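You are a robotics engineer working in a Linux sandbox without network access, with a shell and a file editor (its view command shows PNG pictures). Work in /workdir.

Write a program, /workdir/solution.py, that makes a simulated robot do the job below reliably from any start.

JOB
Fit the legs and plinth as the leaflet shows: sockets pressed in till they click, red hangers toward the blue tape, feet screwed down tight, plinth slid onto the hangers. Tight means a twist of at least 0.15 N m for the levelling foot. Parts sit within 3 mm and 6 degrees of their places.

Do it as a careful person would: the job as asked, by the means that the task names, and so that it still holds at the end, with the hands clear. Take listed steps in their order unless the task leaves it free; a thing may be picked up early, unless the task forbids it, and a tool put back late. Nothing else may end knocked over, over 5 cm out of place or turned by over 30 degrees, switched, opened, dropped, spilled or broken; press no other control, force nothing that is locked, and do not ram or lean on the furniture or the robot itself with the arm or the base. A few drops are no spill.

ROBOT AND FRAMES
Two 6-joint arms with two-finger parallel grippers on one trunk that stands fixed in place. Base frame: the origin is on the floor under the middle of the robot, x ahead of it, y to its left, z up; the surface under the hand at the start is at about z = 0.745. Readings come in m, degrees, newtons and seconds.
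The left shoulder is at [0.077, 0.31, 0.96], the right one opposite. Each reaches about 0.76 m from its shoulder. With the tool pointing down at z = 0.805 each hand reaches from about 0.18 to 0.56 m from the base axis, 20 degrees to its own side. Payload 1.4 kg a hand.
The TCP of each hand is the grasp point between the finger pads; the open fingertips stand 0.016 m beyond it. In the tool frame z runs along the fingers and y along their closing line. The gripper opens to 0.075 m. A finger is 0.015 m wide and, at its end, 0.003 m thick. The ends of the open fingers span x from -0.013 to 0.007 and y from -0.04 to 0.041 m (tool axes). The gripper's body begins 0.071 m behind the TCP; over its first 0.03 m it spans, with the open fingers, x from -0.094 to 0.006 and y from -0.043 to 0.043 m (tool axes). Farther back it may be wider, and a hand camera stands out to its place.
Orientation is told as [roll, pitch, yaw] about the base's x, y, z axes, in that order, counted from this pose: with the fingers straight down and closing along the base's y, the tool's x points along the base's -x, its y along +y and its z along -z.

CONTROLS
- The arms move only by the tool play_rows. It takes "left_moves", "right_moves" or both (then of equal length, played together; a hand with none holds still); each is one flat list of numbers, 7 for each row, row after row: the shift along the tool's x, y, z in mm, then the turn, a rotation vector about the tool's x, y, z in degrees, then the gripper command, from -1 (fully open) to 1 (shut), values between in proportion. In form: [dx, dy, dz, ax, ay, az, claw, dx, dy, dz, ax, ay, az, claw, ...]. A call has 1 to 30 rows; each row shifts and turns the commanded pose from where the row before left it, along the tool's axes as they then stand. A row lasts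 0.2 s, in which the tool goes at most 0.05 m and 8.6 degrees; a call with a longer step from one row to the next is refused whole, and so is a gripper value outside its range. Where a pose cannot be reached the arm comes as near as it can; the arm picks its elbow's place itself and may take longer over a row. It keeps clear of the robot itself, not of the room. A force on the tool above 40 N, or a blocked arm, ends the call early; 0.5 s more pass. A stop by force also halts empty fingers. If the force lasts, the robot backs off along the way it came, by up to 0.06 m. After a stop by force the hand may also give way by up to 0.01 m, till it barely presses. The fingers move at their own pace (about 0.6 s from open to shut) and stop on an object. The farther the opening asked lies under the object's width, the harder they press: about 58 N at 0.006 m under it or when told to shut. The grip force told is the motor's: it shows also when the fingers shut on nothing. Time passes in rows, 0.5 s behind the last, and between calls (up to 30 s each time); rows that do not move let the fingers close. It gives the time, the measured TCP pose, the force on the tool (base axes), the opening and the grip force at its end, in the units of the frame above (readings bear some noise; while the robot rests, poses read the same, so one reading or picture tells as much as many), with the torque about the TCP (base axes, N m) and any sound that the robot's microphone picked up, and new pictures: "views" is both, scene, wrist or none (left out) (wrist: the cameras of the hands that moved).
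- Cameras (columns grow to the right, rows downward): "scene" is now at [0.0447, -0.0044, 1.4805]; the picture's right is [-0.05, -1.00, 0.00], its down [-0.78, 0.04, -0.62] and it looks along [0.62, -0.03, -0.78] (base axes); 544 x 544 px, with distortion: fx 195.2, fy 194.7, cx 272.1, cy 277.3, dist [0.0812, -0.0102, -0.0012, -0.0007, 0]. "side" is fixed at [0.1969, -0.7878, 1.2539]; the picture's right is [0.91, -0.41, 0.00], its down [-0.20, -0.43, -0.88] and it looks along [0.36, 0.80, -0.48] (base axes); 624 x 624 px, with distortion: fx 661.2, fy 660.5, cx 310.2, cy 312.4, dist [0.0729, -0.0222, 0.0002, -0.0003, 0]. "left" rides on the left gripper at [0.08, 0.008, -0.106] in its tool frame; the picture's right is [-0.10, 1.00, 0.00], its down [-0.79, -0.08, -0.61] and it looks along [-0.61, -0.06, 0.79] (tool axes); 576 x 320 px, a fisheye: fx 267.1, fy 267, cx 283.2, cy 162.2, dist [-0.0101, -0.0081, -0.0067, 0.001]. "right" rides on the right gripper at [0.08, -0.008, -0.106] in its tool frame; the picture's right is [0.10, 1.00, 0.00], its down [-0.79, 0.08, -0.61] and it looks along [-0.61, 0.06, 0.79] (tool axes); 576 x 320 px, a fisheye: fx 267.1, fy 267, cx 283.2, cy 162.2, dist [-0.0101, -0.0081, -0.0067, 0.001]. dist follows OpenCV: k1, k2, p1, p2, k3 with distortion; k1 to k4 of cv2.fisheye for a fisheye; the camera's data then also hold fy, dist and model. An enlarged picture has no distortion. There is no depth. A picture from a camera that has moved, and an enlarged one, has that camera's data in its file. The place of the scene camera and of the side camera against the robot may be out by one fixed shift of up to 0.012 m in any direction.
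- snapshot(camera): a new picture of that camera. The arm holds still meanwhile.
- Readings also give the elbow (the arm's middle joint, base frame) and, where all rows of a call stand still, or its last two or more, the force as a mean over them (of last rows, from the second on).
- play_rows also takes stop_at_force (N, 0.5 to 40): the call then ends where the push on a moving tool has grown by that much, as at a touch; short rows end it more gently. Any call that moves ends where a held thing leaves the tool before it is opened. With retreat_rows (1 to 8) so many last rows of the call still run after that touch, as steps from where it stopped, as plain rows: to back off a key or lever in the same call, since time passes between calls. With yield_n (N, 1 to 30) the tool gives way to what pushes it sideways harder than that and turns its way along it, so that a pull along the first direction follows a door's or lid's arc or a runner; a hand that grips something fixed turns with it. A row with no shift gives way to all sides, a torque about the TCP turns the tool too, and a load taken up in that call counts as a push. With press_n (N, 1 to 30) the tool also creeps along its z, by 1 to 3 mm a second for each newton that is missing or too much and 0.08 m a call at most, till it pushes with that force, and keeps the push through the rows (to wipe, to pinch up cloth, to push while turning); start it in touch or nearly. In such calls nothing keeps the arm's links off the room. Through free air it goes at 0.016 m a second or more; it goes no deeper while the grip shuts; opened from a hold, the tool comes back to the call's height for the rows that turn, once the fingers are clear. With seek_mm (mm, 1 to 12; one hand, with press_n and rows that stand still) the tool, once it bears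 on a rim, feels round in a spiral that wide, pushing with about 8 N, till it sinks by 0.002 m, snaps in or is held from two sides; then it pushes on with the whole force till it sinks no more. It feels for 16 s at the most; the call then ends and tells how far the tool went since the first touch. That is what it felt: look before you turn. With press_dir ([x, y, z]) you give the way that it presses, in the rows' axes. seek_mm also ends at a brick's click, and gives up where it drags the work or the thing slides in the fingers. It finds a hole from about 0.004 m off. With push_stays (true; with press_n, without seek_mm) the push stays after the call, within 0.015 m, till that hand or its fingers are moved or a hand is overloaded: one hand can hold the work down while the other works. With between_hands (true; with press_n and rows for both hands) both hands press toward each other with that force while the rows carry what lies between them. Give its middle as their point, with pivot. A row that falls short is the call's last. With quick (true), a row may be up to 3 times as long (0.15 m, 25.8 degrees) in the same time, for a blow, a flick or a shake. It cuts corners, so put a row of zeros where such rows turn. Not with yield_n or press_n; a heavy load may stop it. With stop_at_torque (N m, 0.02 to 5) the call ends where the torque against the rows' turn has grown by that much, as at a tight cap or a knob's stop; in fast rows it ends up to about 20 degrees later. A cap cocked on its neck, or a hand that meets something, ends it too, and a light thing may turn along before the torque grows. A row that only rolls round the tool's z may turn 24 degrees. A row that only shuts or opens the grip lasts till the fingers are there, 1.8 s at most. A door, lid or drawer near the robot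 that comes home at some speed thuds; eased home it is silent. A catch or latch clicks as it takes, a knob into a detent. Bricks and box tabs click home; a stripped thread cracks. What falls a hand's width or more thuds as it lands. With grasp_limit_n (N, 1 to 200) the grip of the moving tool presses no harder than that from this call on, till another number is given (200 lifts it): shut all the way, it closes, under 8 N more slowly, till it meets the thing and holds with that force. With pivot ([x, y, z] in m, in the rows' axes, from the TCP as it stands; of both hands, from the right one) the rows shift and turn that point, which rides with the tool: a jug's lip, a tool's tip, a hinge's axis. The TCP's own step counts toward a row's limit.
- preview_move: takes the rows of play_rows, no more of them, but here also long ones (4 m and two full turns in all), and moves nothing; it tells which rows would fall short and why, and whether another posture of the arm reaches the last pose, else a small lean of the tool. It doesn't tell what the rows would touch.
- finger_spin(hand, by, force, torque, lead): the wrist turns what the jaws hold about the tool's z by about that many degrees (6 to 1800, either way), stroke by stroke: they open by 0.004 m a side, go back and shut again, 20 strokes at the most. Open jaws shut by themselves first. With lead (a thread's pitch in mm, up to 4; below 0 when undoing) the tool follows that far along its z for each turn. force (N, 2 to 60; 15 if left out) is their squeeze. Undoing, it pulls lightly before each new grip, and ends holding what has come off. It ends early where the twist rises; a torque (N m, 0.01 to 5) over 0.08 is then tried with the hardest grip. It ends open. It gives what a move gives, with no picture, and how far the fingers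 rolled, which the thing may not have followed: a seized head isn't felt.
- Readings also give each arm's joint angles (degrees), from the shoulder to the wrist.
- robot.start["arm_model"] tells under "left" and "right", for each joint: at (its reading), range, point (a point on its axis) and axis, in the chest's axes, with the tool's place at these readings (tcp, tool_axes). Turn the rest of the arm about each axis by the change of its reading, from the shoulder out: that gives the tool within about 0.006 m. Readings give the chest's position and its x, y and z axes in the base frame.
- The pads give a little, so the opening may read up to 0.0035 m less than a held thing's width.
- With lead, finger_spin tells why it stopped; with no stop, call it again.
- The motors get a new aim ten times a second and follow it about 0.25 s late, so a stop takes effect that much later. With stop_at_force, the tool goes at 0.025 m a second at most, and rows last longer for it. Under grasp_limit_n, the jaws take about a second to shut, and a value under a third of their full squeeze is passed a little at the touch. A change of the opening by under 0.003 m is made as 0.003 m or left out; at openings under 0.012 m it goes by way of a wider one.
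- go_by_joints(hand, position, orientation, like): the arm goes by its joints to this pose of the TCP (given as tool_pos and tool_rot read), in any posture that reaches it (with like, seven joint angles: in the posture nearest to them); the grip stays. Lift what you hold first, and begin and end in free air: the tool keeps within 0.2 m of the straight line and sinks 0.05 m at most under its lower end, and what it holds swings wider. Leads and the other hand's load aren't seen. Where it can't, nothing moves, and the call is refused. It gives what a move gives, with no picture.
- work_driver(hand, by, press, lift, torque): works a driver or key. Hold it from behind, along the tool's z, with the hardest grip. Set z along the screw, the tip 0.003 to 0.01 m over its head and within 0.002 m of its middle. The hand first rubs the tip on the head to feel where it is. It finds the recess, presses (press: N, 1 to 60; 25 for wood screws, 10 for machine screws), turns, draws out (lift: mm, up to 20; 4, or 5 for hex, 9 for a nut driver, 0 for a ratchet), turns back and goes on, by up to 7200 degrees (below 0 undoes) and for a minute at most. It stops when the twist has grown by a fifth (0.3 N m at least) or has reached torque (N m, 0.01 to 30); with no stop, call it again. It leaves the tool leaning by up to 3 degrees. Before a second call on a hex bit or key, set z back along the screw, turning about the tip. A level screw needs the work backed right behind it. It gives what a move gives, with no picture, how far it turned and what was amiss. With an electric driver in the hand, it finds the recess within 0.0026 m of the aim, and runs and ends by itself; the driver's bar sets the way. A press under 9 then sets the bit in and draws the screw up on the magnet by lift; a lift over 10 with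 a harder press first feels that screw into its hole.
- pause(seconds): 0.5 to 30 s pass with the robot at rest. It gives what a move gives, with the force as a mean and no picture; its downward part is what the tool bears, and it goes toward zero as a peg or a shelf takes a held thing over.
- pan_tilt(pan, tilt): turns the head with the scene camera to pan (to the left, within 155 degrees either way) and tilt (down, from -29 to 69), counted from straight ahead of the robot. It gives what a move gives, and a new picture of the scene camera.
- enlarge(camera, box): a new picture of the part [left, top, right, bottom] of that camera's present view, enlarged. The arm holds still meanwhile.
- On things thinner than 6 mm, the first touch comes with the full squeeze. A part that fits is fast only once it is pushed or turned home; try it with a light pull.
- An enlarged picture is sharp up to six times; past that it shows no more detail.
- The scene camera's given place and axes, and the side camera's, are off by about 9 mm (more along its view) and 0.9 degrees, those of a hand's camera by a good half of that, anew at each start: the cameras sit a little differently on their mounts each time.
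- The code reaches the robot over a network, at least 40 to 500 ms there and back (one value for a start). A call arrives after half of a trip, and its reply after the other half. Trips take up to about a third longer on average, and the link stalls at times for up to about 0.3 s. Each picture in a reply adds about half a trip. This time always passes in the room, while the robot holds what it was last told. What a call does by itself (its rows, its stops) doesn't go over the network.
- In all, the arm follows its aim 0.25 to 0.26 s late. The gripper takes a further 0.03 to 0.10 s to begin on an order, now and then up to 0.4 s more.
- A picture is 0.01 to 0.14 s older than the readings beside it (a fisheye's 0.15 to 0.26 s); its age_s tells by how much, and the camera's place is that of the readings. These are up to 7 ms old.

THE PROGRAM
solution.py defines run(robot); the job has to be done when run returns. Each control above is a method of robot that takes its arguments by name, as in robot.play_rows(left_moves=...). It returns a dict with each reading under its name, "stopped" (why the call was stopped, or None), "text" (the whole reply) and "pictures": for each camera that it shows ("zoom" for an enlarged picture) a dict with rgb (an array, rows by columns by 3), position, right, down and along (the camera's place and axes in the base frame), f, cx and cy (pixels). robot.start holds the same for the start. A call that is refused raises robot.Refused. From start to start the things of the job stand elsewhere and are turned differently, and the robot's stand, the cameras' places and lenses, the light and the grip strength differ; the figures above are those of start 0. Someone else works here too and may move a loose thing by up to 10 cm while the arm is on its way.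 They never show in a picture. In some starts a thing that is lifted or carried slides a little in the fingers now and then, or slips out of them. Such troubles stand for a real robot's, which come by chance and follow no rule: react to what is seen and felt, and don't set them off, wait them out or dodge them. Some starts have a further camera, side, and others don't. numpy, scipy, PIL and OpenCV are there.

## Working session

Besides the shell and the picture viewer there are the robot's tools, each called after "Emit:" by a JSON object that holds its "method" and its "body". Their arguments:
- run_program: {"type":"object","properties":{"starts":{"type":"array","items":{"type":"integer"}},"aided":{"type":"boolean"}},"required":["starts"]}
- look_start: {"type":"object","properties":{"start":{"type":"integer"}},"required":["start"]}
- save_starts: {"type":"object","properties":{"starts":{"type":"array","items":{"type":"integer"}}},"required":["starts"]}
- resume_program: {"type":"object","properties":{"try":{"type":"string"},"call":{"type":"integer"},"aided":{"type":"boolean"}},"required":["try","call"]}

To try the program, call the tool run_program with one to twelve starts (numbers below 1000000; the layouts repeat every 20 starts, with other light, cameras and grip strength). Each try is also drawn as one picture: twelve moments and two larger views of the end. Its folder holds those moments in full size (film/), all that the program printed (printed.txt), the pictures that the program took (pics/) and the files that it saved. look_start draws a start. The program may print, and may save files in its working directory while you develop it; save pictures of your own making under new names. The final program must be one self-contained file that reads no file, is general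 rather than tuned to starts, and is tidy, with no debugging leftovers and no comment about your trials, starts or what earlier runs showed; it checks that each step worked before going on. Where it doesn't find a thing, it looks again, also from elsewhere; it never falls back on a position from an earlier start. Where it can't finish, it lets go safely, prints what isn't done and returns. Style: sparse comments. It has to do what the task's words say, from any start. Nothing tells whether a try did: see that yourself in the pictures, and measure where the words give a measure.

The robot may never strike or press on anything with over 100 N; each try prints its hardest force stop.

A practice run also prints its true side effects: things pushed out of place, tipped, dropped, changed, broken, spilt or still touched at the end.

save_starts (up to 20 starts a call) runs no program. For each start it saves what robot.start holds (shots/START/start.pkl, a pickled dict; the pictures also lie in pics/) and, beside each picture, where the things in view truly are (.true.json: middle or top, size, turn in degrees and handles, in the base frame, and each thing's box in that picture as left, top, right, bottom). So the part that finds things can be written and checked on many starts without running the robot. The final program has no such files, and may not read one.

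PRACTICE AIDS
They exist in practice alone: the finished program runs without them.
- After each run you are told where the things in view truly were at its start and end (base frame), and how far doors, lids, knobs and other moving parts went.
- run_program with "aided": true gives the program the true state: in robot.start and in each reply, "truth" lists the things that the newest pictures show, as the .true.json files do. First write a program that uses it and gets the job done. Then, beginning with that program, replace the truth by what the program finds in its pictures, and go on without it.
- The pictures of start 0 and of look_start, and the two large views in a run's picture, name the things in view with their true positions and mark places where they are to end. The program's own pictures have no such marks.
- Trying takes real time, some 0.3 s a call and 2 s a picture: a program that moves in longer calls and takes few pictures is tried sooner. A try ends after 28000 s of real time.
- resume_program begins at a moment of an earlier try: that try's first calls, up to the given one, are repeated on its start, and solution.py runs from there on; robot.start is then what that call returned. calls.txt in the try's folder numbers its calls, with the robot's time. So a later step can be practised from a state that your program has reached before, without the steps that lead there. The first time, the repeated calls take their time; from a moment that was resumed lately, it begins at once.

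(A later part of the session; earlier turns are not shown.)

```bash
cd /workdir && cat src/h_hands.py
```

```text
# ---------------------------------------------------------------- looking, taking and putting down

def viewpoint(target, distance, yaw, lean, cant):
    """The tool pose at which the hand's camera has the target just beside the fingers."""
    T = pointing((0, 0, 0), yaw, lean, cant)
    return moved(T, target - apply(T, np.array([0.08, 0, -0.106]) + distance * np.array([-0.37, 0, 0.93])))


def ready(arm):
    return pointing((0.27, 0.33 * SIDE[arm.hand], 0.98), 10 * SIDE[arm.hand], 8)


def backed(tool, distance):
    """The tool drawn up from a part, with no shift along the fingers' closing line."""
    return moved(tool, unit(UP - tool[:3, 1] * tool[2, 1]) * distance)


def standoff(thing, tool):
    """How far the tool has to rise for its fingertips to be clear of the thing."""
    tips = apply(tool, [[7 * MM, 0, 16 * MM], [-4 * MM, 0, 16 * MM]])[:, 2].min()
    return max(35 * MM, apply(thing.T, thing.kind.shape.corners)[:, 2].max() - tips + 14 * MM)


class Hands:
    """One arm works at a time, while the other waits beside the robot."""

    def __init__(self, robot):
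        self.scene = Scene(robot)
        self.arms = [Arm(robot, hand) for hand in SIDE]
        self.plan = Planner(self.scene, self.arms)
        self.arm = self.held = self.H = self.H_taken = self.held_width = None

    def go(self, orders, **options):
        stop = self.arm.play(orders, **options)
        if self.held and self.arm.width < self.held_width - 6 * MM:
            self.held = None
            raise Trouble("the part has slipped out")
        if stop and stop != "out of reach":
            raise Trouble(stop)

    def glide(self, T, step=15 * MM):
        self.go(line(self.arm.ordered, self.arm.aim(T), step, 6))

    def outline(self):
        """Balls round the hand and what it holds."""
        balls = hand_balls(self.arm.hand, self.arm.width, max(self.arm.width, 0.0375 * (1 - self.arm.claw)))
        if self.held:
            P = apply(self.H, self.held.kind.shape.points[::5])
            balls = np.r_[balls, np.c_[P, np.zeros(len(P))]]
        return balls

    def travel(self, goal):
        arm = self.arm
        for _ in range(3):
            self.go([arm.aim(T) for T in self.plan.way(arm, arm.pose, goal, self.outline(), self.plan.bulk(self.held))])
            miss = offset(arm.pose, goal)
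            if size(miss[:3]) < 20 * MM and size(miss[3:]) < 0.15:
                return
        raise Trouble("the arm cannot get there")

    def park(self, arm):
        side = SIDE[arm.hand]
        if arm is self.arm:
            self.travel(ready(arm))
        arm.play(swing(arm.hand, arm.ordered, pointing((0.1, 0.53 * side, 0.98), 80 * side)))
        self.arm = None

    def use(self, arm):
        if arm is not self.arm:
            if self.arm:
                self.park(self.arm)
            arm.play(swing(arm.hand, arm.ordered, ready(arm)))
            self.arm = arm

    def survey(self):
        if self.arm:
            self.park(self.arm)
        self.scene.survey()
        dbg_scene(self.scene)  #DBG

    def calibrate(self, arm):
        """Finds how the hand's camera sits, from the fingers, and how the arm is bent, from views of the floor."""
        self.use(arm)
        side, board, bulk = SIDE[arm.hand], self.scene.board.T, self.plan.bulk()
        arm.errors, arm.sightings = np.zeros(len(ERROR_SPREAD)), []
        for i, (yaw, lean, dx, dy) in enumerate(((35, 20, -0.05, 0.06), (-85, 15, -0.05, 0), (-25, 38, 0.03, -0.03), (-30, 5, -0.08, 0.05))):
            changes = np.array(list(itertools.product((0, 0.04, 0.08), (0, -15, 15, 30), (0, -10, 10, 20), (0, -15, 15, -30, 30))))
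            tools = np.array([viewpoint(board[:3, 3] + [dx, dy * side, 0], 0.25 + d, (yaw + y) * side, lean + a, c)
                              for d, y, a, c in changes])
            cost = np.abs(changes) @ [30, 0.05, 0.1, 0.05] + np.maximum(0, 12 - freedom(arm, tools))
            cost[bulk.room(tools, self.outline(), 0.03) < 0.028] += 50
            self.travel(tools[cost.argmin()])
            if i == 0:
                view = arm.look(around(apply(arm.pose, list(itertools.product([0], (-0.042, 0.042), (0.016, -0.02)))), 0.012))
                view.T = arm.mount
                guesses = deeper([np.eye(4)], view, 3 * MM, range(-9, 10))
                found = search(finger_shape(arm.width), guesses, [view], spread(10, 0.3), (), 16 * MM, 5)
                dbg("fingers", view, finger_shape(arm.width), np.eye(4), found)  #DBG
                arm.mount = inv(found.T) @ arm.mount
            view = arm.look(around(apply(board, BOARD.shape.corners), 0.03))
            shape, blockers = self.scene.assembly(), self.blockers(self.scene.loose)
            found = hunt(shape, board, view, spread(10, 3.5, arm.pose, board), blockers)
            if not found.good(0.8):
                found = max(found, hunt(shape, board, view, spread(20, 6, arm.pose, board), blockers, 10), key=lambda f: f.merit)
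            dbg("calibrate", view, shape, board, found)  #DBG
            if found.good(0.75):
                arm.learn(found.T, board)
        log("errors", arm.errors)  #DBG
        self.park(arm)
        return len(arm.sightings) >= 3

    def blockers(self, things):
        near = [thing.blocker() for thing in things if thing is not self.held and size(thing.middle - self.arm.pose[:3, 3]) < 0.3]
        held = [(self.held.kind.shape.solids, self.arm.pose @ self.H, 1.5 * MM)] if self.held else []
        return [self.arm.blocker()] + held + near

    def locate(self, thing):
        """Finds a loose part from the hand, and its neighbours with it."""
        scene, kind, T = self.scene, thing.kind, thing.T
        view = self.arm.look(around(apply(T, kind.shape.corners), 0.045))
        blockers = self.blockers([other for other in scene.loose + scene.fitted if other is not thing]) + [scene.leaflet.blocker()]
        prior = spread(6, 5)
        found, centre, yaw = Fit(T), pose(None, thing.middle), 3 if kind is PLINTH else 7
        for guess, tilt in ((scene.settled(kind, T), 1), (T, 6)):
            if not found.good(0.87):
                seen = hunt(kind.shape, guess, view, spread([6, 6, 2.5], [tilt, tilt, yaw], centre, guess), blockers)
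                found = max(found, seen, key=lambda f: f.merit)
        if not found.good(0.82):
            turns = [R for rest in kind.rests + LEANING for R in kind.lying(rest, 15)]
            guesses = [scene.grounded(kind.shape, moved(R, thing.middle - apply(R, kind.shape.middle))) for R in turns]
            found = max(found, search(kind.shape, guesses, [view], prior, blockers, 22 * MM, 12), key=lambda f: f.support * f.good())
        dbg("locate " + kind.name, view, kind.shape, T, found, blockers)  #DBG
        if not found.good(0.7, 40):
            raise Trouble(f"the {kind.name} is not where it was")
        thing.T = nearest_alike(kind, right_way_round(kind, found.T, view, blockers), T)
        for other in scene.loose:
            if other is not thing and view.inside(view.project(other.middle)):
                blockers = self.blockers([t for t in scene.loose + scene.fitted if t is not other])
                seen = search(other.kind.shape, [other.T] + tilts(other.kind, other.T, 9), [view], prior, blockers, 8 * MM)
                if seen.good(0.85, 60):
                    other.T = seen.T

    def take(self, move, force=200):
        """Lowers the open hand round a part that it has just seen, and grips."""
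        arm, thing = self.arm, move.thing
        tool = thing.T @ move.G
        self.glide(backed(tool, standoff(thing, tool) - 10 * MM))
        arm.settle(backed(tool, standoff(thing, tool) - 10 * MM), 2 * MM, 1)
        self.go(line(arm.ordered, nudged(arm.ordered, offset(arm.pose, tool)), 10 * MM))
        arm.settle(tool, 1.2 * MM, 2)
        miss = inv(arm.pose) @ tool
        arm.grip(0, grasp_limit_n=force)
        log("  take", mmdeg(offset(np.eye(4), miss)), "width", arm.width / MM, move.width / MM)  #DBG
        if not -5 * MM < arm.width - move.width < 3 * MM or size(miss[:3, 3]) > 8 * MM:
            self.open(thing, move.width)
            raise Trouble(f"the {thing.kind.name} is not in the fingers")
        self.held, self.held_width = thing, arm.width
        self.H = self.H_taken = moved(inv(move.G), miss[:3, 3] * [1, 0, 1])

    def over(self, move):
        tool = move.thing.T @ move.G
        return lifted(move.arm, backed(tool, standoff(move.thing, tool)))

    def hover(self, move):
        self.use(move.arm)
        self.arm.claw = opening(move.width + PLAY)
        self.travel(self.over(move))

    def hidden_share(self, thing, arm, tool):
        others = [other.blocker() for other in self.scene.loose + self.scene.fitted + [self.scene.leaflet] if other is not thing]
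        return covered(apply(thing.T, thing.kind.shape.points[::8]), tool @ arm.mount, others).mean()

    def look_out(self, thing, arms):
        """Takes a hand to where its camera has a clear view of the thing."""
        tools = np.array([viewpoint(thing.middle, distance, yaw, lean, 0)
                          for distance in (0.2, 0.25) for yaw in range(-180, 180, 20) for lean in (-15, 0, 15, 30, 45)])
        options = []
        for arm in arms:
            cost = strain(arm, tools) + crowding(self.plan.bulk().room(tools, hand_balls(arm.hand, 0.03, 0.075), 0.03) - 12 * MM)
            options += [(cost[i] + 30 * self.hidden_share(thing, arm, tools[i]), arm, tools[i]) for i in np.argsort(cost)[:25]]
        cost, arm, tool = min(options, key=lambda o: o[0])
        if cost == np.inf:
            raise Trouble(f"the {thing.kind.name} is out of the hands' sight")
        self.use(arm)
        self.travel(tool)

    def fetch(self, move):
        """Picks up the part. Returns False if it lies so differently that the move has to be planned anew."""
        thing = move.thing
        thing.T = move.start
        hidden = self.hidden_share(thing, move.arm, self.over(move)) > 0.4
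        if hidden:
            self.look_out(thing, [move.arm])
        else:
            self.hover(move)
        self.locate(thing)
        change = offset(move.start @ move.G, thing.T @ move.G)
        balls, bulk = hand_balls(move.arm.hand, move.width, move.width + PLAY), self.plan.bulk(thing)
        if size(change[:3]) > 12 * MM or size(change[3:]) > 0.2 or freedom(self.arm, thing.T @ move.G) < 0:
            return False
        if bulk.room(thing.T @ move.G, balls) < min(0, bulk.room(move.start @ move.G, balls)) - 2 * MM:
            return False
        if hidden:
            self.hover(move)
        self.take(move)
        tool = self.arm.pose
        self.glide(lifted(self.arm, backed(tool, 0.03)), 10 * MM)
        return True

    def in_hand(self, view):
        """Measures how the held part lies between the pads."""
        arm, shape = self.arm, self.held.kind.shape
        T, pad, blockers = arm.pose @ self.H, arm.pose @ PAD, [arm.blocker()]
        scatters = [([3.5, 1.2, 3.5], [1.2, 5, 1.2]), ([7, 1.5, 8], [3, 18, 2])]
        if self.held.kind is PLINTH:
            # The camera sees it edge on, so it is only allowed what the pads allow: to sink and to swivel.
            T = arm.pose @ self.H_taken
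            pad, scatters = pose(T, pad[:3, 3]), [([0.3, 0.4, 2], [0.1, 2, 0.25]), ([0.5, 0.4, 7], [0.1, 9, 0.25])]
        found = Fit(T)
        for (mm, degrees), keep in zip(scatters, (5, 10)):
            if not found.good(0.78):
                found = max(found, hunt(shape, T, view, spread(mm, degrees, pad, T), blockers, keep), key=lambda f: f.merit)
        dbg("in hand", view, shape, T, found, blockers)  #DBG
        if found.good(0.6):
            self.H = inv(arm.pose) @ found.T

    def held_corners(self):
        return around(apply(self.arm.pose @ self.H, self.held.kind.shape.corners), 0.012)

    def open(self, thing, width):
        """Lets go where the arm stands, with no push left in it, and draws back."""
        arm = self.arm
        arm.play(line(arm.ordered, arm.read, 10 * MM))
        self.held = None
        arm.grip(width + PLAY)
        tool = arm.pose
        clear = backed(tool, standoff(thing, tool))
        self.go(line(arm.ordered, arm.aim(backed(tool, 0.02)), 8 * MM) + line(arm.aim(backed(tool, 0.02)), arm.aim(lifted(arm, clear))))

    def put_down(self, T):
        arm, thing = self.arm, self.held
        above = raised(T, 0.03) @ inv(self.H)
        self.travel(lifted(arm, above))
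        self.in_hand(arm.look(self.held_corners()))
        tool = T @ inv(self.H)
        if freedom(arm, tool) < 0 or self.plan.bulk(thing).room(tool, hand_balls(arm.hand, arm.width, arm.width)) < -4 * MM:
            tool = arm.pose
            T = self.scene.grounded(thing.kind.shape, tool @ self.H)
            tool = T @ inv(self.H)
        self.glide(raised(tool, 7 * MM), 10 * MM)
        arm.settle(raised(tool, 7 * MM), 1.5 * MM, 2)
        down = raised(arm.ordered, -10 * MM)
        self.go(line(arm.ordered, down, 2.5 * MM) + [arm.pushing(down, -UP * force, self.H[:3, 3]) for force in (1, 2, 3, 3)])
        log("  put down", mmdeg(offset(T, arm.pose @ self.H)))  #DBG
        thing.T = raised(arm.pose @ self.H, T[2, 3] - (arm.pose @ self.H)[2, 3])
        self.open(thing, self.held_width + 1 * MM)

    def set_aside(self):
        """Puts the held part down on a free spot, the right way up if that can be done."""
        thing, arm, bulk = self.held, self.arm, self.plan.bulk(self.held)
        kind, best = thing.kind, (np.inf, None)
        grips = Grips(kind, [arm], [(inv(self.H), arm.width, 0)])
        for rests in (kind.rests[:1], kind.rests):
            for T, cost in self.plan.spots(kind, [R for rest in rests for R in kind.lying(rest, 30)], bulk):
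                rate = grips.rate(T, bulk).ravel()
                best = min(best, (rate.min() + cost, T @ kind.same[rate.argmin()]), key=lambda b: b[0])
            if best[0] < np.inf:
                return self.put_down(best[1])
        self.put_down(self.scene.grounded(kind.shape, arm.pose @ self.H))
```

```bash
cd /workdir && cat src/i_job.py
```

```text
# ---------------------------------------------------------------- the job

# To start a part by one corner: that corner's distance from the axis and height (mm), the tilt, how far it is set in (mm),
# and the force that holds it down.
CORNERS = {SOCKET: (24, -10, 7, 2.2, 4.5), POST: (18.4, 0, 10, 6, 3), HANGER: (18.8, 0, 10, -5, 3)}
PITCH, FOOT_WIDTH = 3 * MM, 42.4 * MM
# The twist that is ordered on a foot, in N m: well over the 0.15 that is asked for, as the joints' friction takes its share.
TWIST = 0.55


def hooked(T):
    """Whether the plinth, at T in its seat's axes, has both clips round their hangers and not in front of them."""
    return np.abs(apply(T, [[0.085, 0, 0.035], [-0.085, 0, 0.035]])[:, 1]).max() < 4.2 * MM


class Job(Hands):
    def see_board(self, views, thing):
        """Finds the floor in a wide and a close view, leaving out of it a part whose pose is in doubt."""
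        scene, B = self.scene, self.scene.board.T
        shape, blockers = scene.assembly(thing), self.blockers(scene.loose)
        if thing and thing is not self.held:
            blockers.append(thing.blocker(2.5 * MM))
        best, above = Fit(B), blockers + [part.blocker(1.5 * MM) for part in scene.fitted]
        for prior in (spread(3, 0.8, self.arm.pose, B), spread([12, 12, 3], [0.8, 0.8, 3]), spread([45, 45, 3], [0.8, 0.8, 10])):
            found = fit(shape, hunt(shape, B, views[0], prior, blockers).T, views, spread(3, 0.8), blockers, reaches=(3, 2, 2))
            best = max(best, found, key=lambda f: f.merit)
            bare = fit(BOARD.shape, best.T, views[:1], spread(0.01, 0.01), above, reaches=(2,))
            if bare.good(0.85, 40):
                break
        dbg(f"floor {bare.support:.2f}", views[0], shape, B, best, blockers)  #DBG
        if not (best.good(0.7) or bare.good(0.8, 40)):
            raise Trouble("the floor is not where it was")
        scene.move_board(best.T)
        return best.T

    def see_fitted(self, view, B, place):
        """Fits the part at a place; it may have sunk to its seat, and lean a little."""
        others = [(p.kind.shape.solids, B @ p.at, 0.3 * MM) for p in self.scene.places if p.thing and p is not place]
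        blockers = self.blockers(self.scene.loose) + others + [(BOARD.shape.solids, B, -1 * MM)]
        kind, seat = place.kind, B @ place.T
        found = hunt(kind.shape, raised(seat, place.height * 0.7), view, spread([1.2, 1.2, 2.5 + 0.4 * place.height / MM], 2), blockers)
        dbg("fitted " + kind.name, view, kind.shape, seat, found, blockers)  #DBG
        return found

    def look_at(self, place):
        """Looks at a place and measures the held part anew. Returns the floor's pose as the hand sees it, and the close view."""
        seat = self.scene.board.T @ place.T
        axis = seat[:3, 3] + UP * np.array([[BOARD_Z - seat[2, 3]], [TOUCH[place.kind]]])
        parts = [around(apply(seat, place.kind.shape.corners), 0.015)] + ([self.held_corners()] if self.held else [])
        views = [self.arm.look(np.concatenate([around(axis, margin)] + parts)) for margin in (0.13, 0.045)]
        if self.held:
            self.in_hand(views[1])
        return self.see_board(views, place.thing), views[1]

    def approach(self, place):
        """Brings the held part over its place. Returns the seat's pose on the floor, which follows a post that leans."""
        arm, kind = self.arm, place.kind
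        for _ in range(3):
            aimed = self.scene.board.T @ place.T @ WAITING[kind] @ inv(self.H)
            self.travel(aimed if kind is PLINTH else lifted(arm, aimed))
            B, view = self.look_at(place)
            seated = B @ place.T @ inv(self.H)
            room = self.plan.bulk(self.held).room(seated, hand_balls(arm.hand, arm.width, arm.width))
            if min(freedom(arm, seated), freedom(arm, seated, UP * TOUCH[kind])) < 0 or room < -5 * MM or angle(seated[:3, 2], -UP) > 72:
                raise Trouble(f"the {kind.name} does not lie in the fingers as it should")
            change = offset(aimed, B @ place.T @ WAITING[kind] @ inv(self.H))
            if size(change[:3]) < 8 * MM and size(change[3:]) < 0.12:
                break
        if place.base is None or place.base.kind is not POST:
            return place.T
        found, foot = self.see_fitted(view, B, place.base), B @ place.base.T
        if found.count > 40 and found.support < 0.5:
            raise Trouble("the post is not in its place")
        if not found.good() or size(off_axis(POST, found.T, foot, view)[:2]) > 4 * MM:
            return place.T
        top = apply(found.T, UP * 0.078)
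        ray = top - view.T[:3, 3]
        x, y, _ = apply(inv(foot), top + ray * (apply(foot, UP * 0.078)[2] - top[2]) / ray[2])
        log("  post's top", x / MM, y / MM)  #DBG
        return shift(*np.clip([x, y], -2 * MM, 2 * MM)) @ place.T

    def poise(self, place, on_floor, start):
        """Brings the held part by sight to `start` in the seat's axes, and returns the seat's pose."""
        seat = self.scene.board.T @ on_floor
        self.glide(raised(seat @ start, 6 * MM) @ inv(self.H), 8 * MM)
        for _ in range(2):
            self.glide(seat @ start @ inv(self.H), 4 * MM)
            self.arm.settle(seat @ start @ inv(self.H), 1 * MM, 2)
            seat = self.look_at(place)[0] @ on_floor
            miss = offset(self.arm.pose @ self.H, seat @ start)
            log("  poised", mmdeg(miss))  #DBG
            if size(miss[:3]) > 15 * MM:
                raise Trouble(f"the {place.kind.name} or the floor has moved")
            if size(miss[:3]) < 3.5 * MM:
                break
        self.arm.settle(seat @ start @ inv(self.H), 0.8 * MM, 2)
        return seat

    def bearing(self, share=0.5):
        """Returns what makes an order from a pose of the held part and a force on a point of it."""
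        arm, H = self.arm, self.H
        bias = offset(arm.read, arm.ordered) * share
        return lambda T, force, at=(0, 0, 0): arm.pushing(nudged(arm.aim(T @ inv(H)), bias), force, apply(H, at))

    def height(self, seat):
        return (inv(seat) @ self.arm.pose @ self.H)[2, 3]

    def start_by_corner(self, place, on_floor, attempt):
        """Dips one corner in with the part tilted, draws it against the sides, and sets the part upright."""
        kind = place.kind
        radius, low, tilt, inset, weight = CORNERS[kind]

        def at(d, degrees, share, depth):
            corner = (d * radius + UP * low) * MM
            return (pose(turn(np.cross(UP, d) * math.radians(degrees)), corner - d * inset * share * MM + UP * (TOUCH[kind] - depth * MM))
                    @ pose(None, -corner))

        ways = [unit([x, y, 0]) for x, y in square(2)]
        tools = np.array([self.scene.board.T @ on_floor @ at(d, tilt, 1, -4) @ inv(self.H) for d in ways])
        cost = strain(self.arm, tools) + crowding(self.plan.bulk(self.held).room(tools, hand_balls(self.arm.hand, *[self.arm.width] * 2)) + 2 * MM)
        d = ways[np.argsort(cost)[attempt % max(1, np.sum(cost < cost.min() + 8))]]
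        seat = self.poise(place, on_floor, at(d, tilt, 1, -4))
        bear, corner, down = self.bearing(), (d * radius + UP * low) * MM, -UP * weight
        side = seat[:3, :3] @ d * np.sign(inset) * 2.8
        sway = np.cross(UP, side) * (0.45 if kind is SOCKET else 0)
        rows = [bear(seat @ at(d, tilt, 1, depth), down * t, corner) for depth, t in ((-2, 0), (0, 0.2), (1.5, 0.6), (2, 1), (2, 1))]
        rows += [bear(seat @ at(d, tilt, 1 - t, 2), down + side * t + sway * s, corner)
                 for t, s in zip(np.minimum(np.arange(1, 13) / 8, 1), np.tile([1, 1, -1, -1], 3))]
        rows += [bear(seat @ at(d, degrees, 0, 2), down - UP + side, corner) for degrees in np.linspace(tilt, -1, 10)]
        rows += [bear(seat @ at(d, 0, 0, 2 + i * 0.4) @ rot("z", 1.2 * math.sin(i * 1.3)), down - UP + side * (1 - i / 14), corner * (1 - i / 14))
                 for i in range(15)]
        self.go(rows)
        log("  corner", seat[:3, :3] @ d, cost, "lean", angle(self.arm.pose[:3, 2], -UP), "depth", (TOUCH[kind] - self.height(seat)) / MM, mmdeg(offset(seat, self.arm.pose @ self.H)))  #DBG
        return seat, bear, self.height(seat) < TOUCH[kind] - 6.5 * MM or self.seen_in(place, on_floor, 2.3 * MM)

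    def start_foot(self, place, on_floor, attempt):
        """Stirs the stem round on the post. It is in when pushes from all sides no longer shift it."""
        seat = self.poise(place, on_floor, shift(z=TOUCH[FOOT] + 4 * MM))
        bear, touch, tips = self.bearing(), raised(seat, TOUCH[FOOT] - 2 * MM), []
        rows = [bear(raised(touch, z * MM), -UP * force) for z, force in ((4, 0), (2, 0.5), (0, 1.5), (0, 3), (0, 3))]
        rows += [bear(touch, np.array([math.cos(a) * force, math.sin(a) * force, -3]))
                 for a, force in zip(np.arange(24) * 0.8 + attempt, np.linspace(0.8, 2.6, 24))]
        self.go(rows + [bear(touch, -UP * 3)])
        log("  stirred", (TOUCH[FOOT] - self.height(seat)) / MM, mmdeg(offset(seat, self.arm.pose @ self.H)))  #DBG
        for x, y in ((1, 0), (-1, 0), (0, 1), (0, -1)):
            self.go([bear(touch, np.array([x * force, y * force, -1.5])) for force in (0, 1, 2, 3, 3)])
            tips.append((self.arm.pose @ self.H)[:2, 3])
        self.go([bear(touch, -UP * 2)] * 2)
        log("  side test", np.ptp(tips, axis=0) / MM, (TOUCH[FOOT] - self.height(seat)) / MM)  #DBG
        travel = np.ptp(tips, axis=0).max()
        return seat, bear, travel < 7.5 * MM or travel < 12 * MM and self.seen_in(place, on_floor, 0.8 * MM)

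    def start_plinth(self, place, on_floor, attempt):
        """Lays the plinth against the hangers, and slides it to and fro on them till the clips drop on."""
        def at(x, y, depth):
            return shift(x * MM, y * MM, TOUCH[PLINTH] - depth * MM)

        seat = self.poise(place, on_floor, at(0, 2, -5))
        bear, against, middle = self.bearing(1), -seat[:3, 1] * 1.5, (0, 0, 30 * MM)
        rows = [bear(seat @ at(0, 2 - 3.5 * t, -5 + 2 * t), against * t, middle) for t in (0.25, 0.5, 0.75, 1, 1)]
        rows += [bear(seat @ at(0, -1.5, depth), against - UP * force, middle) for depth, force in ((-1, 0.5), (1, 1.5), (3, 2.5), (4, 3), (5, 3))]
        self.go(rows)
        for span in (4, 8, 12):
            log("  plinth", (TOUCH[PLINTH] - self.height(seat)) / MM, mmdeg(offset(seat, self.arm.pose @ self.H)))  #DBG
            if self.height(seat) < TOUCH[PLINTH] - 6 * MM:
                break
            self.go([bear(seat @ at(span * math.sin(a) * (-1)**attempt, -1, 5) @ rot("y", 0.7 * math.sin(3 * a)),
                          against * math.cos(a / 2)**2 - UP * 3, middle) for a in np.linspace(0, 2 * math.pi, 25)])
        return seat, bear, self.seen_in(place, on_floor, 5.5 * MM)

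    def seen_in(self, place, on_floor, depth):
        """Whether the held part is seen on the seat's axis, and by `depth` lower than where it first touches."""
        T = inv(self.look_at(place)[0] @ on_floor) @ self.arm.pose @ self.H
        log("  in?", T[0, 3] / MM, T[1, 3] / MM, (TOUCH[place.kind] - T[2, 3]) / MM, yaw_of(T))  #DBG
        return T[2, 3] < TOUCH[place.kind] - depth and (hooked(T) if place.kind is PLINTH else size(T[:2, 3]) < 3.5 * MM)

    def draw_out(self, place, on_floor, bear):
        """Lifts the held part a little after a miss. Returns whether it has come free."""
        T = self.arm.pose @ self.H
        self.go([bear(raised(T, z) @ rot("z", math.sin(i * 1.3)), UP * 0) for i, z in enumerate(np.linspace(0, 11 * MM, 8))]
                + [bear(raised(T, 11 * MM), UP * 0)])
        return place.kind is not SOCKET or not self.seen_in(place, on_floor, 0.5 * MM)

    def slide_home(self, seat, bear, force):
        """Works the part down to its seat with small wriggles."""
        spin = 0.3 if self.held.kind is PLINTH else 1.0
        heights = np.r_[np.arange(self.height(seat), -2 * MM, -2.5 * MM), [-2 * MM] * 6]
        self.go([bear(raised(seat, z) @ rot("z", spin * math.sin(i * 1.3)) @ rot("xy"[i // 4 % 2], 0.6 * math.sin(i * 1.57)), -UP * force)
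                 for i, z in enumerate(heights)] + [bear(seat, -UP * force)])
        log("  slid", mmdeg(offset(seat, self.arm.pose @ self.H)))  #DBG

    def press_home(self, seat, bear):
        """Presses harder and harder till the socket clicks. Returns whether it did."""
        arm, last = self.arm, 4
        arm.heard = ""
        for force in (14, 22, 30, 38):
            stop = arm.play([bear(seat, -UP * f) for f in np.linspace(last, force, 4)] + [bear(seat, -UP * force)] * 2)
            log("  press", force, mmdeg(offset(seat, arm.pose @ self.H)), arm.force, stop, arm.heard)  #DBG
            if "snap" in arm.heard or stop:
                break
            last = force
        arm.play(line(arm.ordered, bear(seat, -UP * 2), 10 * MM, 3))
        return "snap" in arm.heard

    def first_turn(self, seat, bear):
        """Turns a foot as far as the hand can go round, so that its thread holds."""
        start = raised(seat, self.height(seat))
        turns = [start @ rot("z", -degrees) for degrees in range(0, 150, 6)]
        tools = np.array(turns) @ inv(self.H)
        room = self.plan.bulk(self.held).room(tools, hand_balls(self.arm.hand, self.arm.width, self.arm.width + PLAY))
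        count = max(1, np.cumprod((room > 3 * MM) & (freedom(self.arm, tools) > 5)).sum())
        self.go([bear(T, -UP * 3) for T in turns[:count]])
        log("  first turn", count * 6, mmdeg(offset(seat, self.arm.pose @ self.H)))  #DBG

    def fit_held(self, place):
        kind, thing = place.kind, self.held
        start = {FOOT: self.start_foot, PLINTH: self.start_plinth}.get(kind, self.start_by_corner)
        on_floor = self.approach(place)
        place.tries = max(1, place.tries)
        for attempt in range(6):
            seat, bear, started = start(place, on_floor, attempt)
            if started or not self.draw_out(place, on_floor, bear):
                break
        else:
            raise Trouble(f"the {kind.name} does not go in")
        self.scene.loose.remove(thing)
        place.fill(thing, self.height(seat))
        self.push_home(place, seat, bear)

    def push_home(self, place, seat, bear):
        thing, clicked = place.thing, False
        if place.kind is SOCKET:
            clicked = self.press_home(seat, bear)
        elif place.kind is FOOT:
            self.first_turn(seat, bear)
        else:
            self.slide_home(seat, bear, 2 + 2 * min(place.tries, 4))
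        place.fill(thing, 0 if clicked else self.height(seat))
        place.done = clicked
        thing.T = self.scene.board.T @ place.at
        self.open(thing, self.held_width + 1 * MM)
        self.inspect(place, clicked)

    def inspect(self, place, clicked):
        """Looks at a part that has been let go at its place, and notes whether it is home."""
        kind, felt = place.kind, place.height
        B, view = self.look_at(place)
        found = self.see_fitted(view, B, place)
        miss, lean = off_axis(kind, found.T, B @ place.T, view), angle(found.T[:3, 2], B[:3, 2])
        log("  inspect", kind.name, miss / MM, "lean", lean, "felt", felt / MM, clicked)  #DBG
        if not found.good(0.55, 20) or not (hooked(inv(B @ place.T) @ found.T) if kind is PLINTH else size(miss[:2]) < 5 * MM):
            raise Trouble(f"the {kind.name} is not seen in its place")
        if kind is SOCKET:
            place.done = miss[2] < (3.5 * MM if clicked else 1 * MM * (place.tries > 1))
        elif kind is not FOOT:
            place.done = min(miss[2], (miss[2] + felt) / 2) < (1.5 + 0.7 * place.tries) * MM and lean < 5
        place.fill(place.thing, 0 if place.done else miss[2])
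        self.scene.move_board(B)

    def regrip(self, move):
        """Takes hold of a part that is at its place. Returns the floor's pose as the hand sees it."""
        place = move.thing.place
        for _ in range(2):
            before = move.thing.T
            self.hover(move)
            B, view = self.look_at(place)
            if size(offset(before, move.thing.T)[:3]) < 8 * MM:
                break
        found = self.see_fitted(view, B, place)
        miss = off_axis(place.kind, found.T, B @ place.T, view)
        if not found.good(0.55, 20) or size(miss[:2]) > 8 * MM:
            raise Trouble(f"the {place.kind.name} is not seen in its place")
        middle = place.kind.shape.middle
        move.thing.T = moved(found.T, apply(B @ place.T, middle) + miss - apply(found.T, middle))
        self.take(move)
        return B

    def finish(self, place):
        """Pushes again on a part that is at its place but not home, or starts it anew if it is not really in."""
        thing = place.thing
        place.tries += 1
        move = self.plan.hold_for(thing, fitting=True)
        if move.cost == np.inf:
            raise Trouble(f"the {place.kind.name} cannot be gripped where it is")
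        seat = self.regrip(move) @ place.T
        bear = self.bearing(0)
        if (self.height(seat) > TOUCH[place.kind] - 2 * MM or place.tries % 4 == 0) and self.draw_out(place, place.T, bear):
            place.clear()
            self.scene.loose.append(thing)
            self.glide(raised(seat, TOUCH[place.kind] + 10 * MM) @ inv(self.H), 4 * MM)
            self.fit_held(place)
        else:
            self.push_home(place, seat, bear)

    def holds_twist(self):
        """Twists the held foot while pressing on it, so that the floor stays put. Returns whether it turns no further."""
        arm = self.arm
        for i in range(9):
            before = arm.read
            arm.play(line(arm.ordered, arm.pushing(before, -UP * 10, self.H[:3, 3], -UP * TWIST), 12 * MM, 2))
            turned = -math.degrees(offset(before, arm.read)[5])
            log("    twist", turned, arm.reply[arm.hand + "_ft_torque"], arm.force, arm.width / MM)  #DBG
            if i and turned < 0.6:
                arm.play(line(arm.ordered, arm.pushing(arm.read, -UP * 14, self.H[:3, 3], -UP * 1.35 * TWIST), 12 * MM, 2))
                log("    harder", -math.degrees(offset(before, arm.read)[5]), arm.reply[arm.hand + "_ft_torque"])  #DBG
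                return True
        return False

    def wind(self, T, span, near):
        """Turns the held foot through one stroke, slowly when it is near its seat. Returns the turn and whether it is tight."""
        arm, start, tight = self.arm, self.arm.read, False

        def order(degrees, force):
            return arm.pushing(arm.aim(T @ rot("z", -degrees) @ inv(self.H)), -UP * force, self.H[:3, 3])

        if near:
            self.go([order(0, force) for force in (2, 4, 6, 8)])
        stop = arm.play([order(s, 8 if near else 2) for s in np.linspace(0, span, 1 + math.ceil(span / (3 if near else 8)))[1:]],
                        stop_at_torque=0.15 if near else 0.25)
        log("  wound", -math.degrees(offset(start, arm.read)[5]), span, near, stop, arm.reply[arm.hand + "_ft_torque"], arm.width / MM)  #DBG
        if stop and arm.width > FOOT_WIDTH - 6 * MM:
            arm.grip(0, grasp_limit_n=200)
            tight = self.holds_twist()
        return -math.degrees(offset(start, arm.read)[5]), tight

    def screw(self, place):
        """Turns a foot down stroke by stroke till it is seen on its seat and holds against the twist."""
        foot, gaps, sunk, tight, near, before = place.thing, [], 0.0, False, False, None
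        arm, G, span = self.plan.stroke(foot)
        if not span:
            raise Trouble("the foot cannot be turned where it is")
        foot.T = planned = pose(None, foot.T[:3, 3])
        self.hover(Move(0, arm, foot, G=G, width=FOOT_WIDTH))
        self.H = inv(G)
        for _ in range(10 + 1500 // span):
            B, view = self.look_at(place)
            found = self.see_fitted(view, B, place)
            miss = off_axis(FOOT, found.T, B @ place.T, view)
            if not found.good(0.5, 20) or size(miss[:2]) > 6 * MM:
                raise Trouble("the foot is not on its post")
            gaps.append(miss[2] + sunk)
            gap = np.median(gaps[-5:]) - sunk
            dragged = near and wrap(yaw_of(before) - yaw_of(B)) > 8
            log("  stroke: gap", gap / MM, miss / MM, "yaw", yaw_of(B), B[:2, 3], tight, dragged)  #DBG
            place.done = (tight or dragged) and min(gap, miss[2]) < 1.5 * MM
            place.fill(foot, 0 if place.done else gap)
            T, before = pose(None, (B @ place.at)[:3, 3] + miss * [1, 1, 0]), B
            if place.done or size((T - planned)[:2, 3]) > 12 * MM:
                break
            self.go([arm.aim(T @ rot("z", -s) @ G) for s in np.arange(max(0, -math.degrees(offset(T @ G, arm.pose)[5])), 4, -8)])
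            self.glide(T @ G, 10 * MM)
            arm.settle(T @ G, 1.5 * MM, 2)
            near = gap - PITCH * span / 360 < 1 * MM
            arm.grip(0, grasp_limit_n=200 if near else 25)
            if abs(arm.width - FOOT_WIDTH) > 4 * MM:
                raise Trouble("the foot is not in the fingers")
            turned, tight = self.wind(T, span, near)
            sunk += PITCH * turned / 360
            arm.play(line(arm.ordered, arm.read, 10 * MM))
            arm.grip(FOOT_WIDTH + PLAY, grasp_limit_n=200)
        self.scene.move_board(self.scene.board.T)
        self.open(foot, FOOT_WIDTH)

    def carry_out(self, move, place=None):
        log("MOVE", move.arm.hand, move.thing.kind.name, move.cost, move.last, move.start[:3, 3], move.goal[:3, 3], angle((move.start @ move.G)[:3, 2], -UP), angle((move.goal @ move.G)[:3, 2], -UP))  #DBG
        if self.fetch(move):
            if move.last:
                self.fit_held(place)
            else:
                self.put_down(move.goal)

    def shift_board(self):
        """Draws the floor by a fitted part to where the rest of the work is within easy reach, if it is not now."""
        scene, plan = self.scene, self.plan
        for B in plan.better_board():
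            move = cheapest(plan.hold_for(thing, B) for thing in scene.fitted if thing.place.done and thing.kind in (SOCKET, POST))
            way = line(scene.board.T, B, 20 * MM)
            blocking = {thing for T in [scene.board.T] + way for thing in plan.intruders(BOARD, T, 12 * MM)}
            clearing = [plan.out_of_the_way(thing, *way) for thing in blocking]
            if move.cost == np.inf or any(m.cost == np.inf for m in clearing):
                continue
            if clearing:
                self.carry_out(cheapest(clearing))
                return True
            log("DRAG", move.arm.hand, mmdeg(offset(scene.board.T, B)))  #DBG
            arm, start = move.arm, scene.board.T
            self.regrip(move)
            if size(offset(start, scene.board.T)[:3]) < 10 * MM:
                grasped = inv(scene.board.T) @ arm.pose
                self.go([arm.aim(T @ grasped) for T in line(scene.board.T, B, 5 * MM, 1.5)])
                arm.settle(B @ grasped, 4 * MM, 2)
                scene.move_board(arm.pose @ inv(grasped))
                log("  dragged", mmdeg(offset(B, scene.board.T)), arm.force)  #DBG
            self.open(move.thing, move.width)
            self.survey()
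            return True
        return False

    def next_place(self):
        """Near sockets go in first, so that the floor can be drawn by them; of the other parts the far ones."""
        for kind in PARTS:
            todo = [place for place in self.scene.places if place.kind is kind and not place.done]
            if todo:
                return min(todo, key=lambda p: (self.scene.board.T @ p.T)[0, 3] * (1 if kind is SOCKET else -1) - bool(p.thing))
        return None

    def step(self, place, begun):
        """Does one thing toward filling the place. Returns the part that it has begun with, if any."""
        if (not place.thing or place.tries > 1) and sum(p.done for p in self.scene.places) >= 2 and self.shift_board():
            return None
        if place.thing:
            return self.screw(place) if place.kind is FOOT else self.finish(place)
        move = self.plan.towards(place, begun)
        if move.cost == np.inf:
            raise Trouble(f"no {place.kind.name} can be brought to its place")
        self.carry_out(move, place)
        return move.thing

    def let_go(self):
        """After trouble: leaves the held part where it is safe, and takes the hand away."""
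        arm = self.arm
        try:
            if self.held and not self.held.place:
                self.go(line(arm.ordered, arm.read) + line(arm.read, arm.aim(lifted(arm, arm.pose, arm.pose[2, 3] + 0.03)), 8 * MM))
                self.set_aside()
                return
        except Trouble as trouble:
            log("TROUBLE in let_go", trouble)  #DBG
            if self.held:
                arm.play(line(arm.ordered, arm.aim(self.scene.grounded(self.held.kind.shape, arm.pose @ self.H) @ inv(self.H)), 8 * MM),
                         stop_at_force=8)
        if arm:
            arm.play(line(arm.ordered, arm.read, 10 * MM))
            self.held = None
            arm.grip(arm.width + PLAY if arm.claw > 0.9 else arm.width, grasp_limit_n=200)
            arm.play(line(arm.ordered, arm.aim(lifted(arm, backed(arm.pose, 0.05))), 10 * MM))

    def prepare(self):
        for arm in self.arms:
            self.park(arm)
        self.survey()
        before = self.scene.board.T
        learnt = [self.calibrate(arm) for arm in self.arms]
        self.survey()
        if not all(learnt) or size(offset(before, self.scene.board.T) * [1, 1, 1, 0.1, 0.1, 0.1]) > 3 * MM:
            raise Trouble("the hands' cameras do not agree with the head's")

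    def work(self):
        prepared, begun, troubles, fresh = False, None, 0, True
        for _ in range(150):
            try:
                if not prepared:
                    self.prepare()
                    prepared = True
                if not fresh or self.next_place() is None:
                    self.survey()
                    fresh = True
                place = self.next_place()
                if place is None:
                    return
                done = sum(p.done for p in self.scene.places)
                begun = self.step(place, begun)
                if sum(p.done for p in self.scene.places) > done:
                    troubles = 0
                    self.plan.vary(0)
            except Trouble as trouble:
                log("TROUBLE", trouble)  #DBG
                troubles, fresh = troubles + 1, False
                self.let_go()
                self.plan.vary(1.5 * (troubles - 1))
                if troubles > 8:
                    print("Giving up:", trouble)
                    return


def run(robot):
    job = Job(robot)
    job.work()
    undone = [place.kind.name for place in job.scene.places if not place.done]
    if undone:
        print("Not done:", ", ".join(f"{undone.count(name)} x {name}" for name in dict.fromkeys(undone)))
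```

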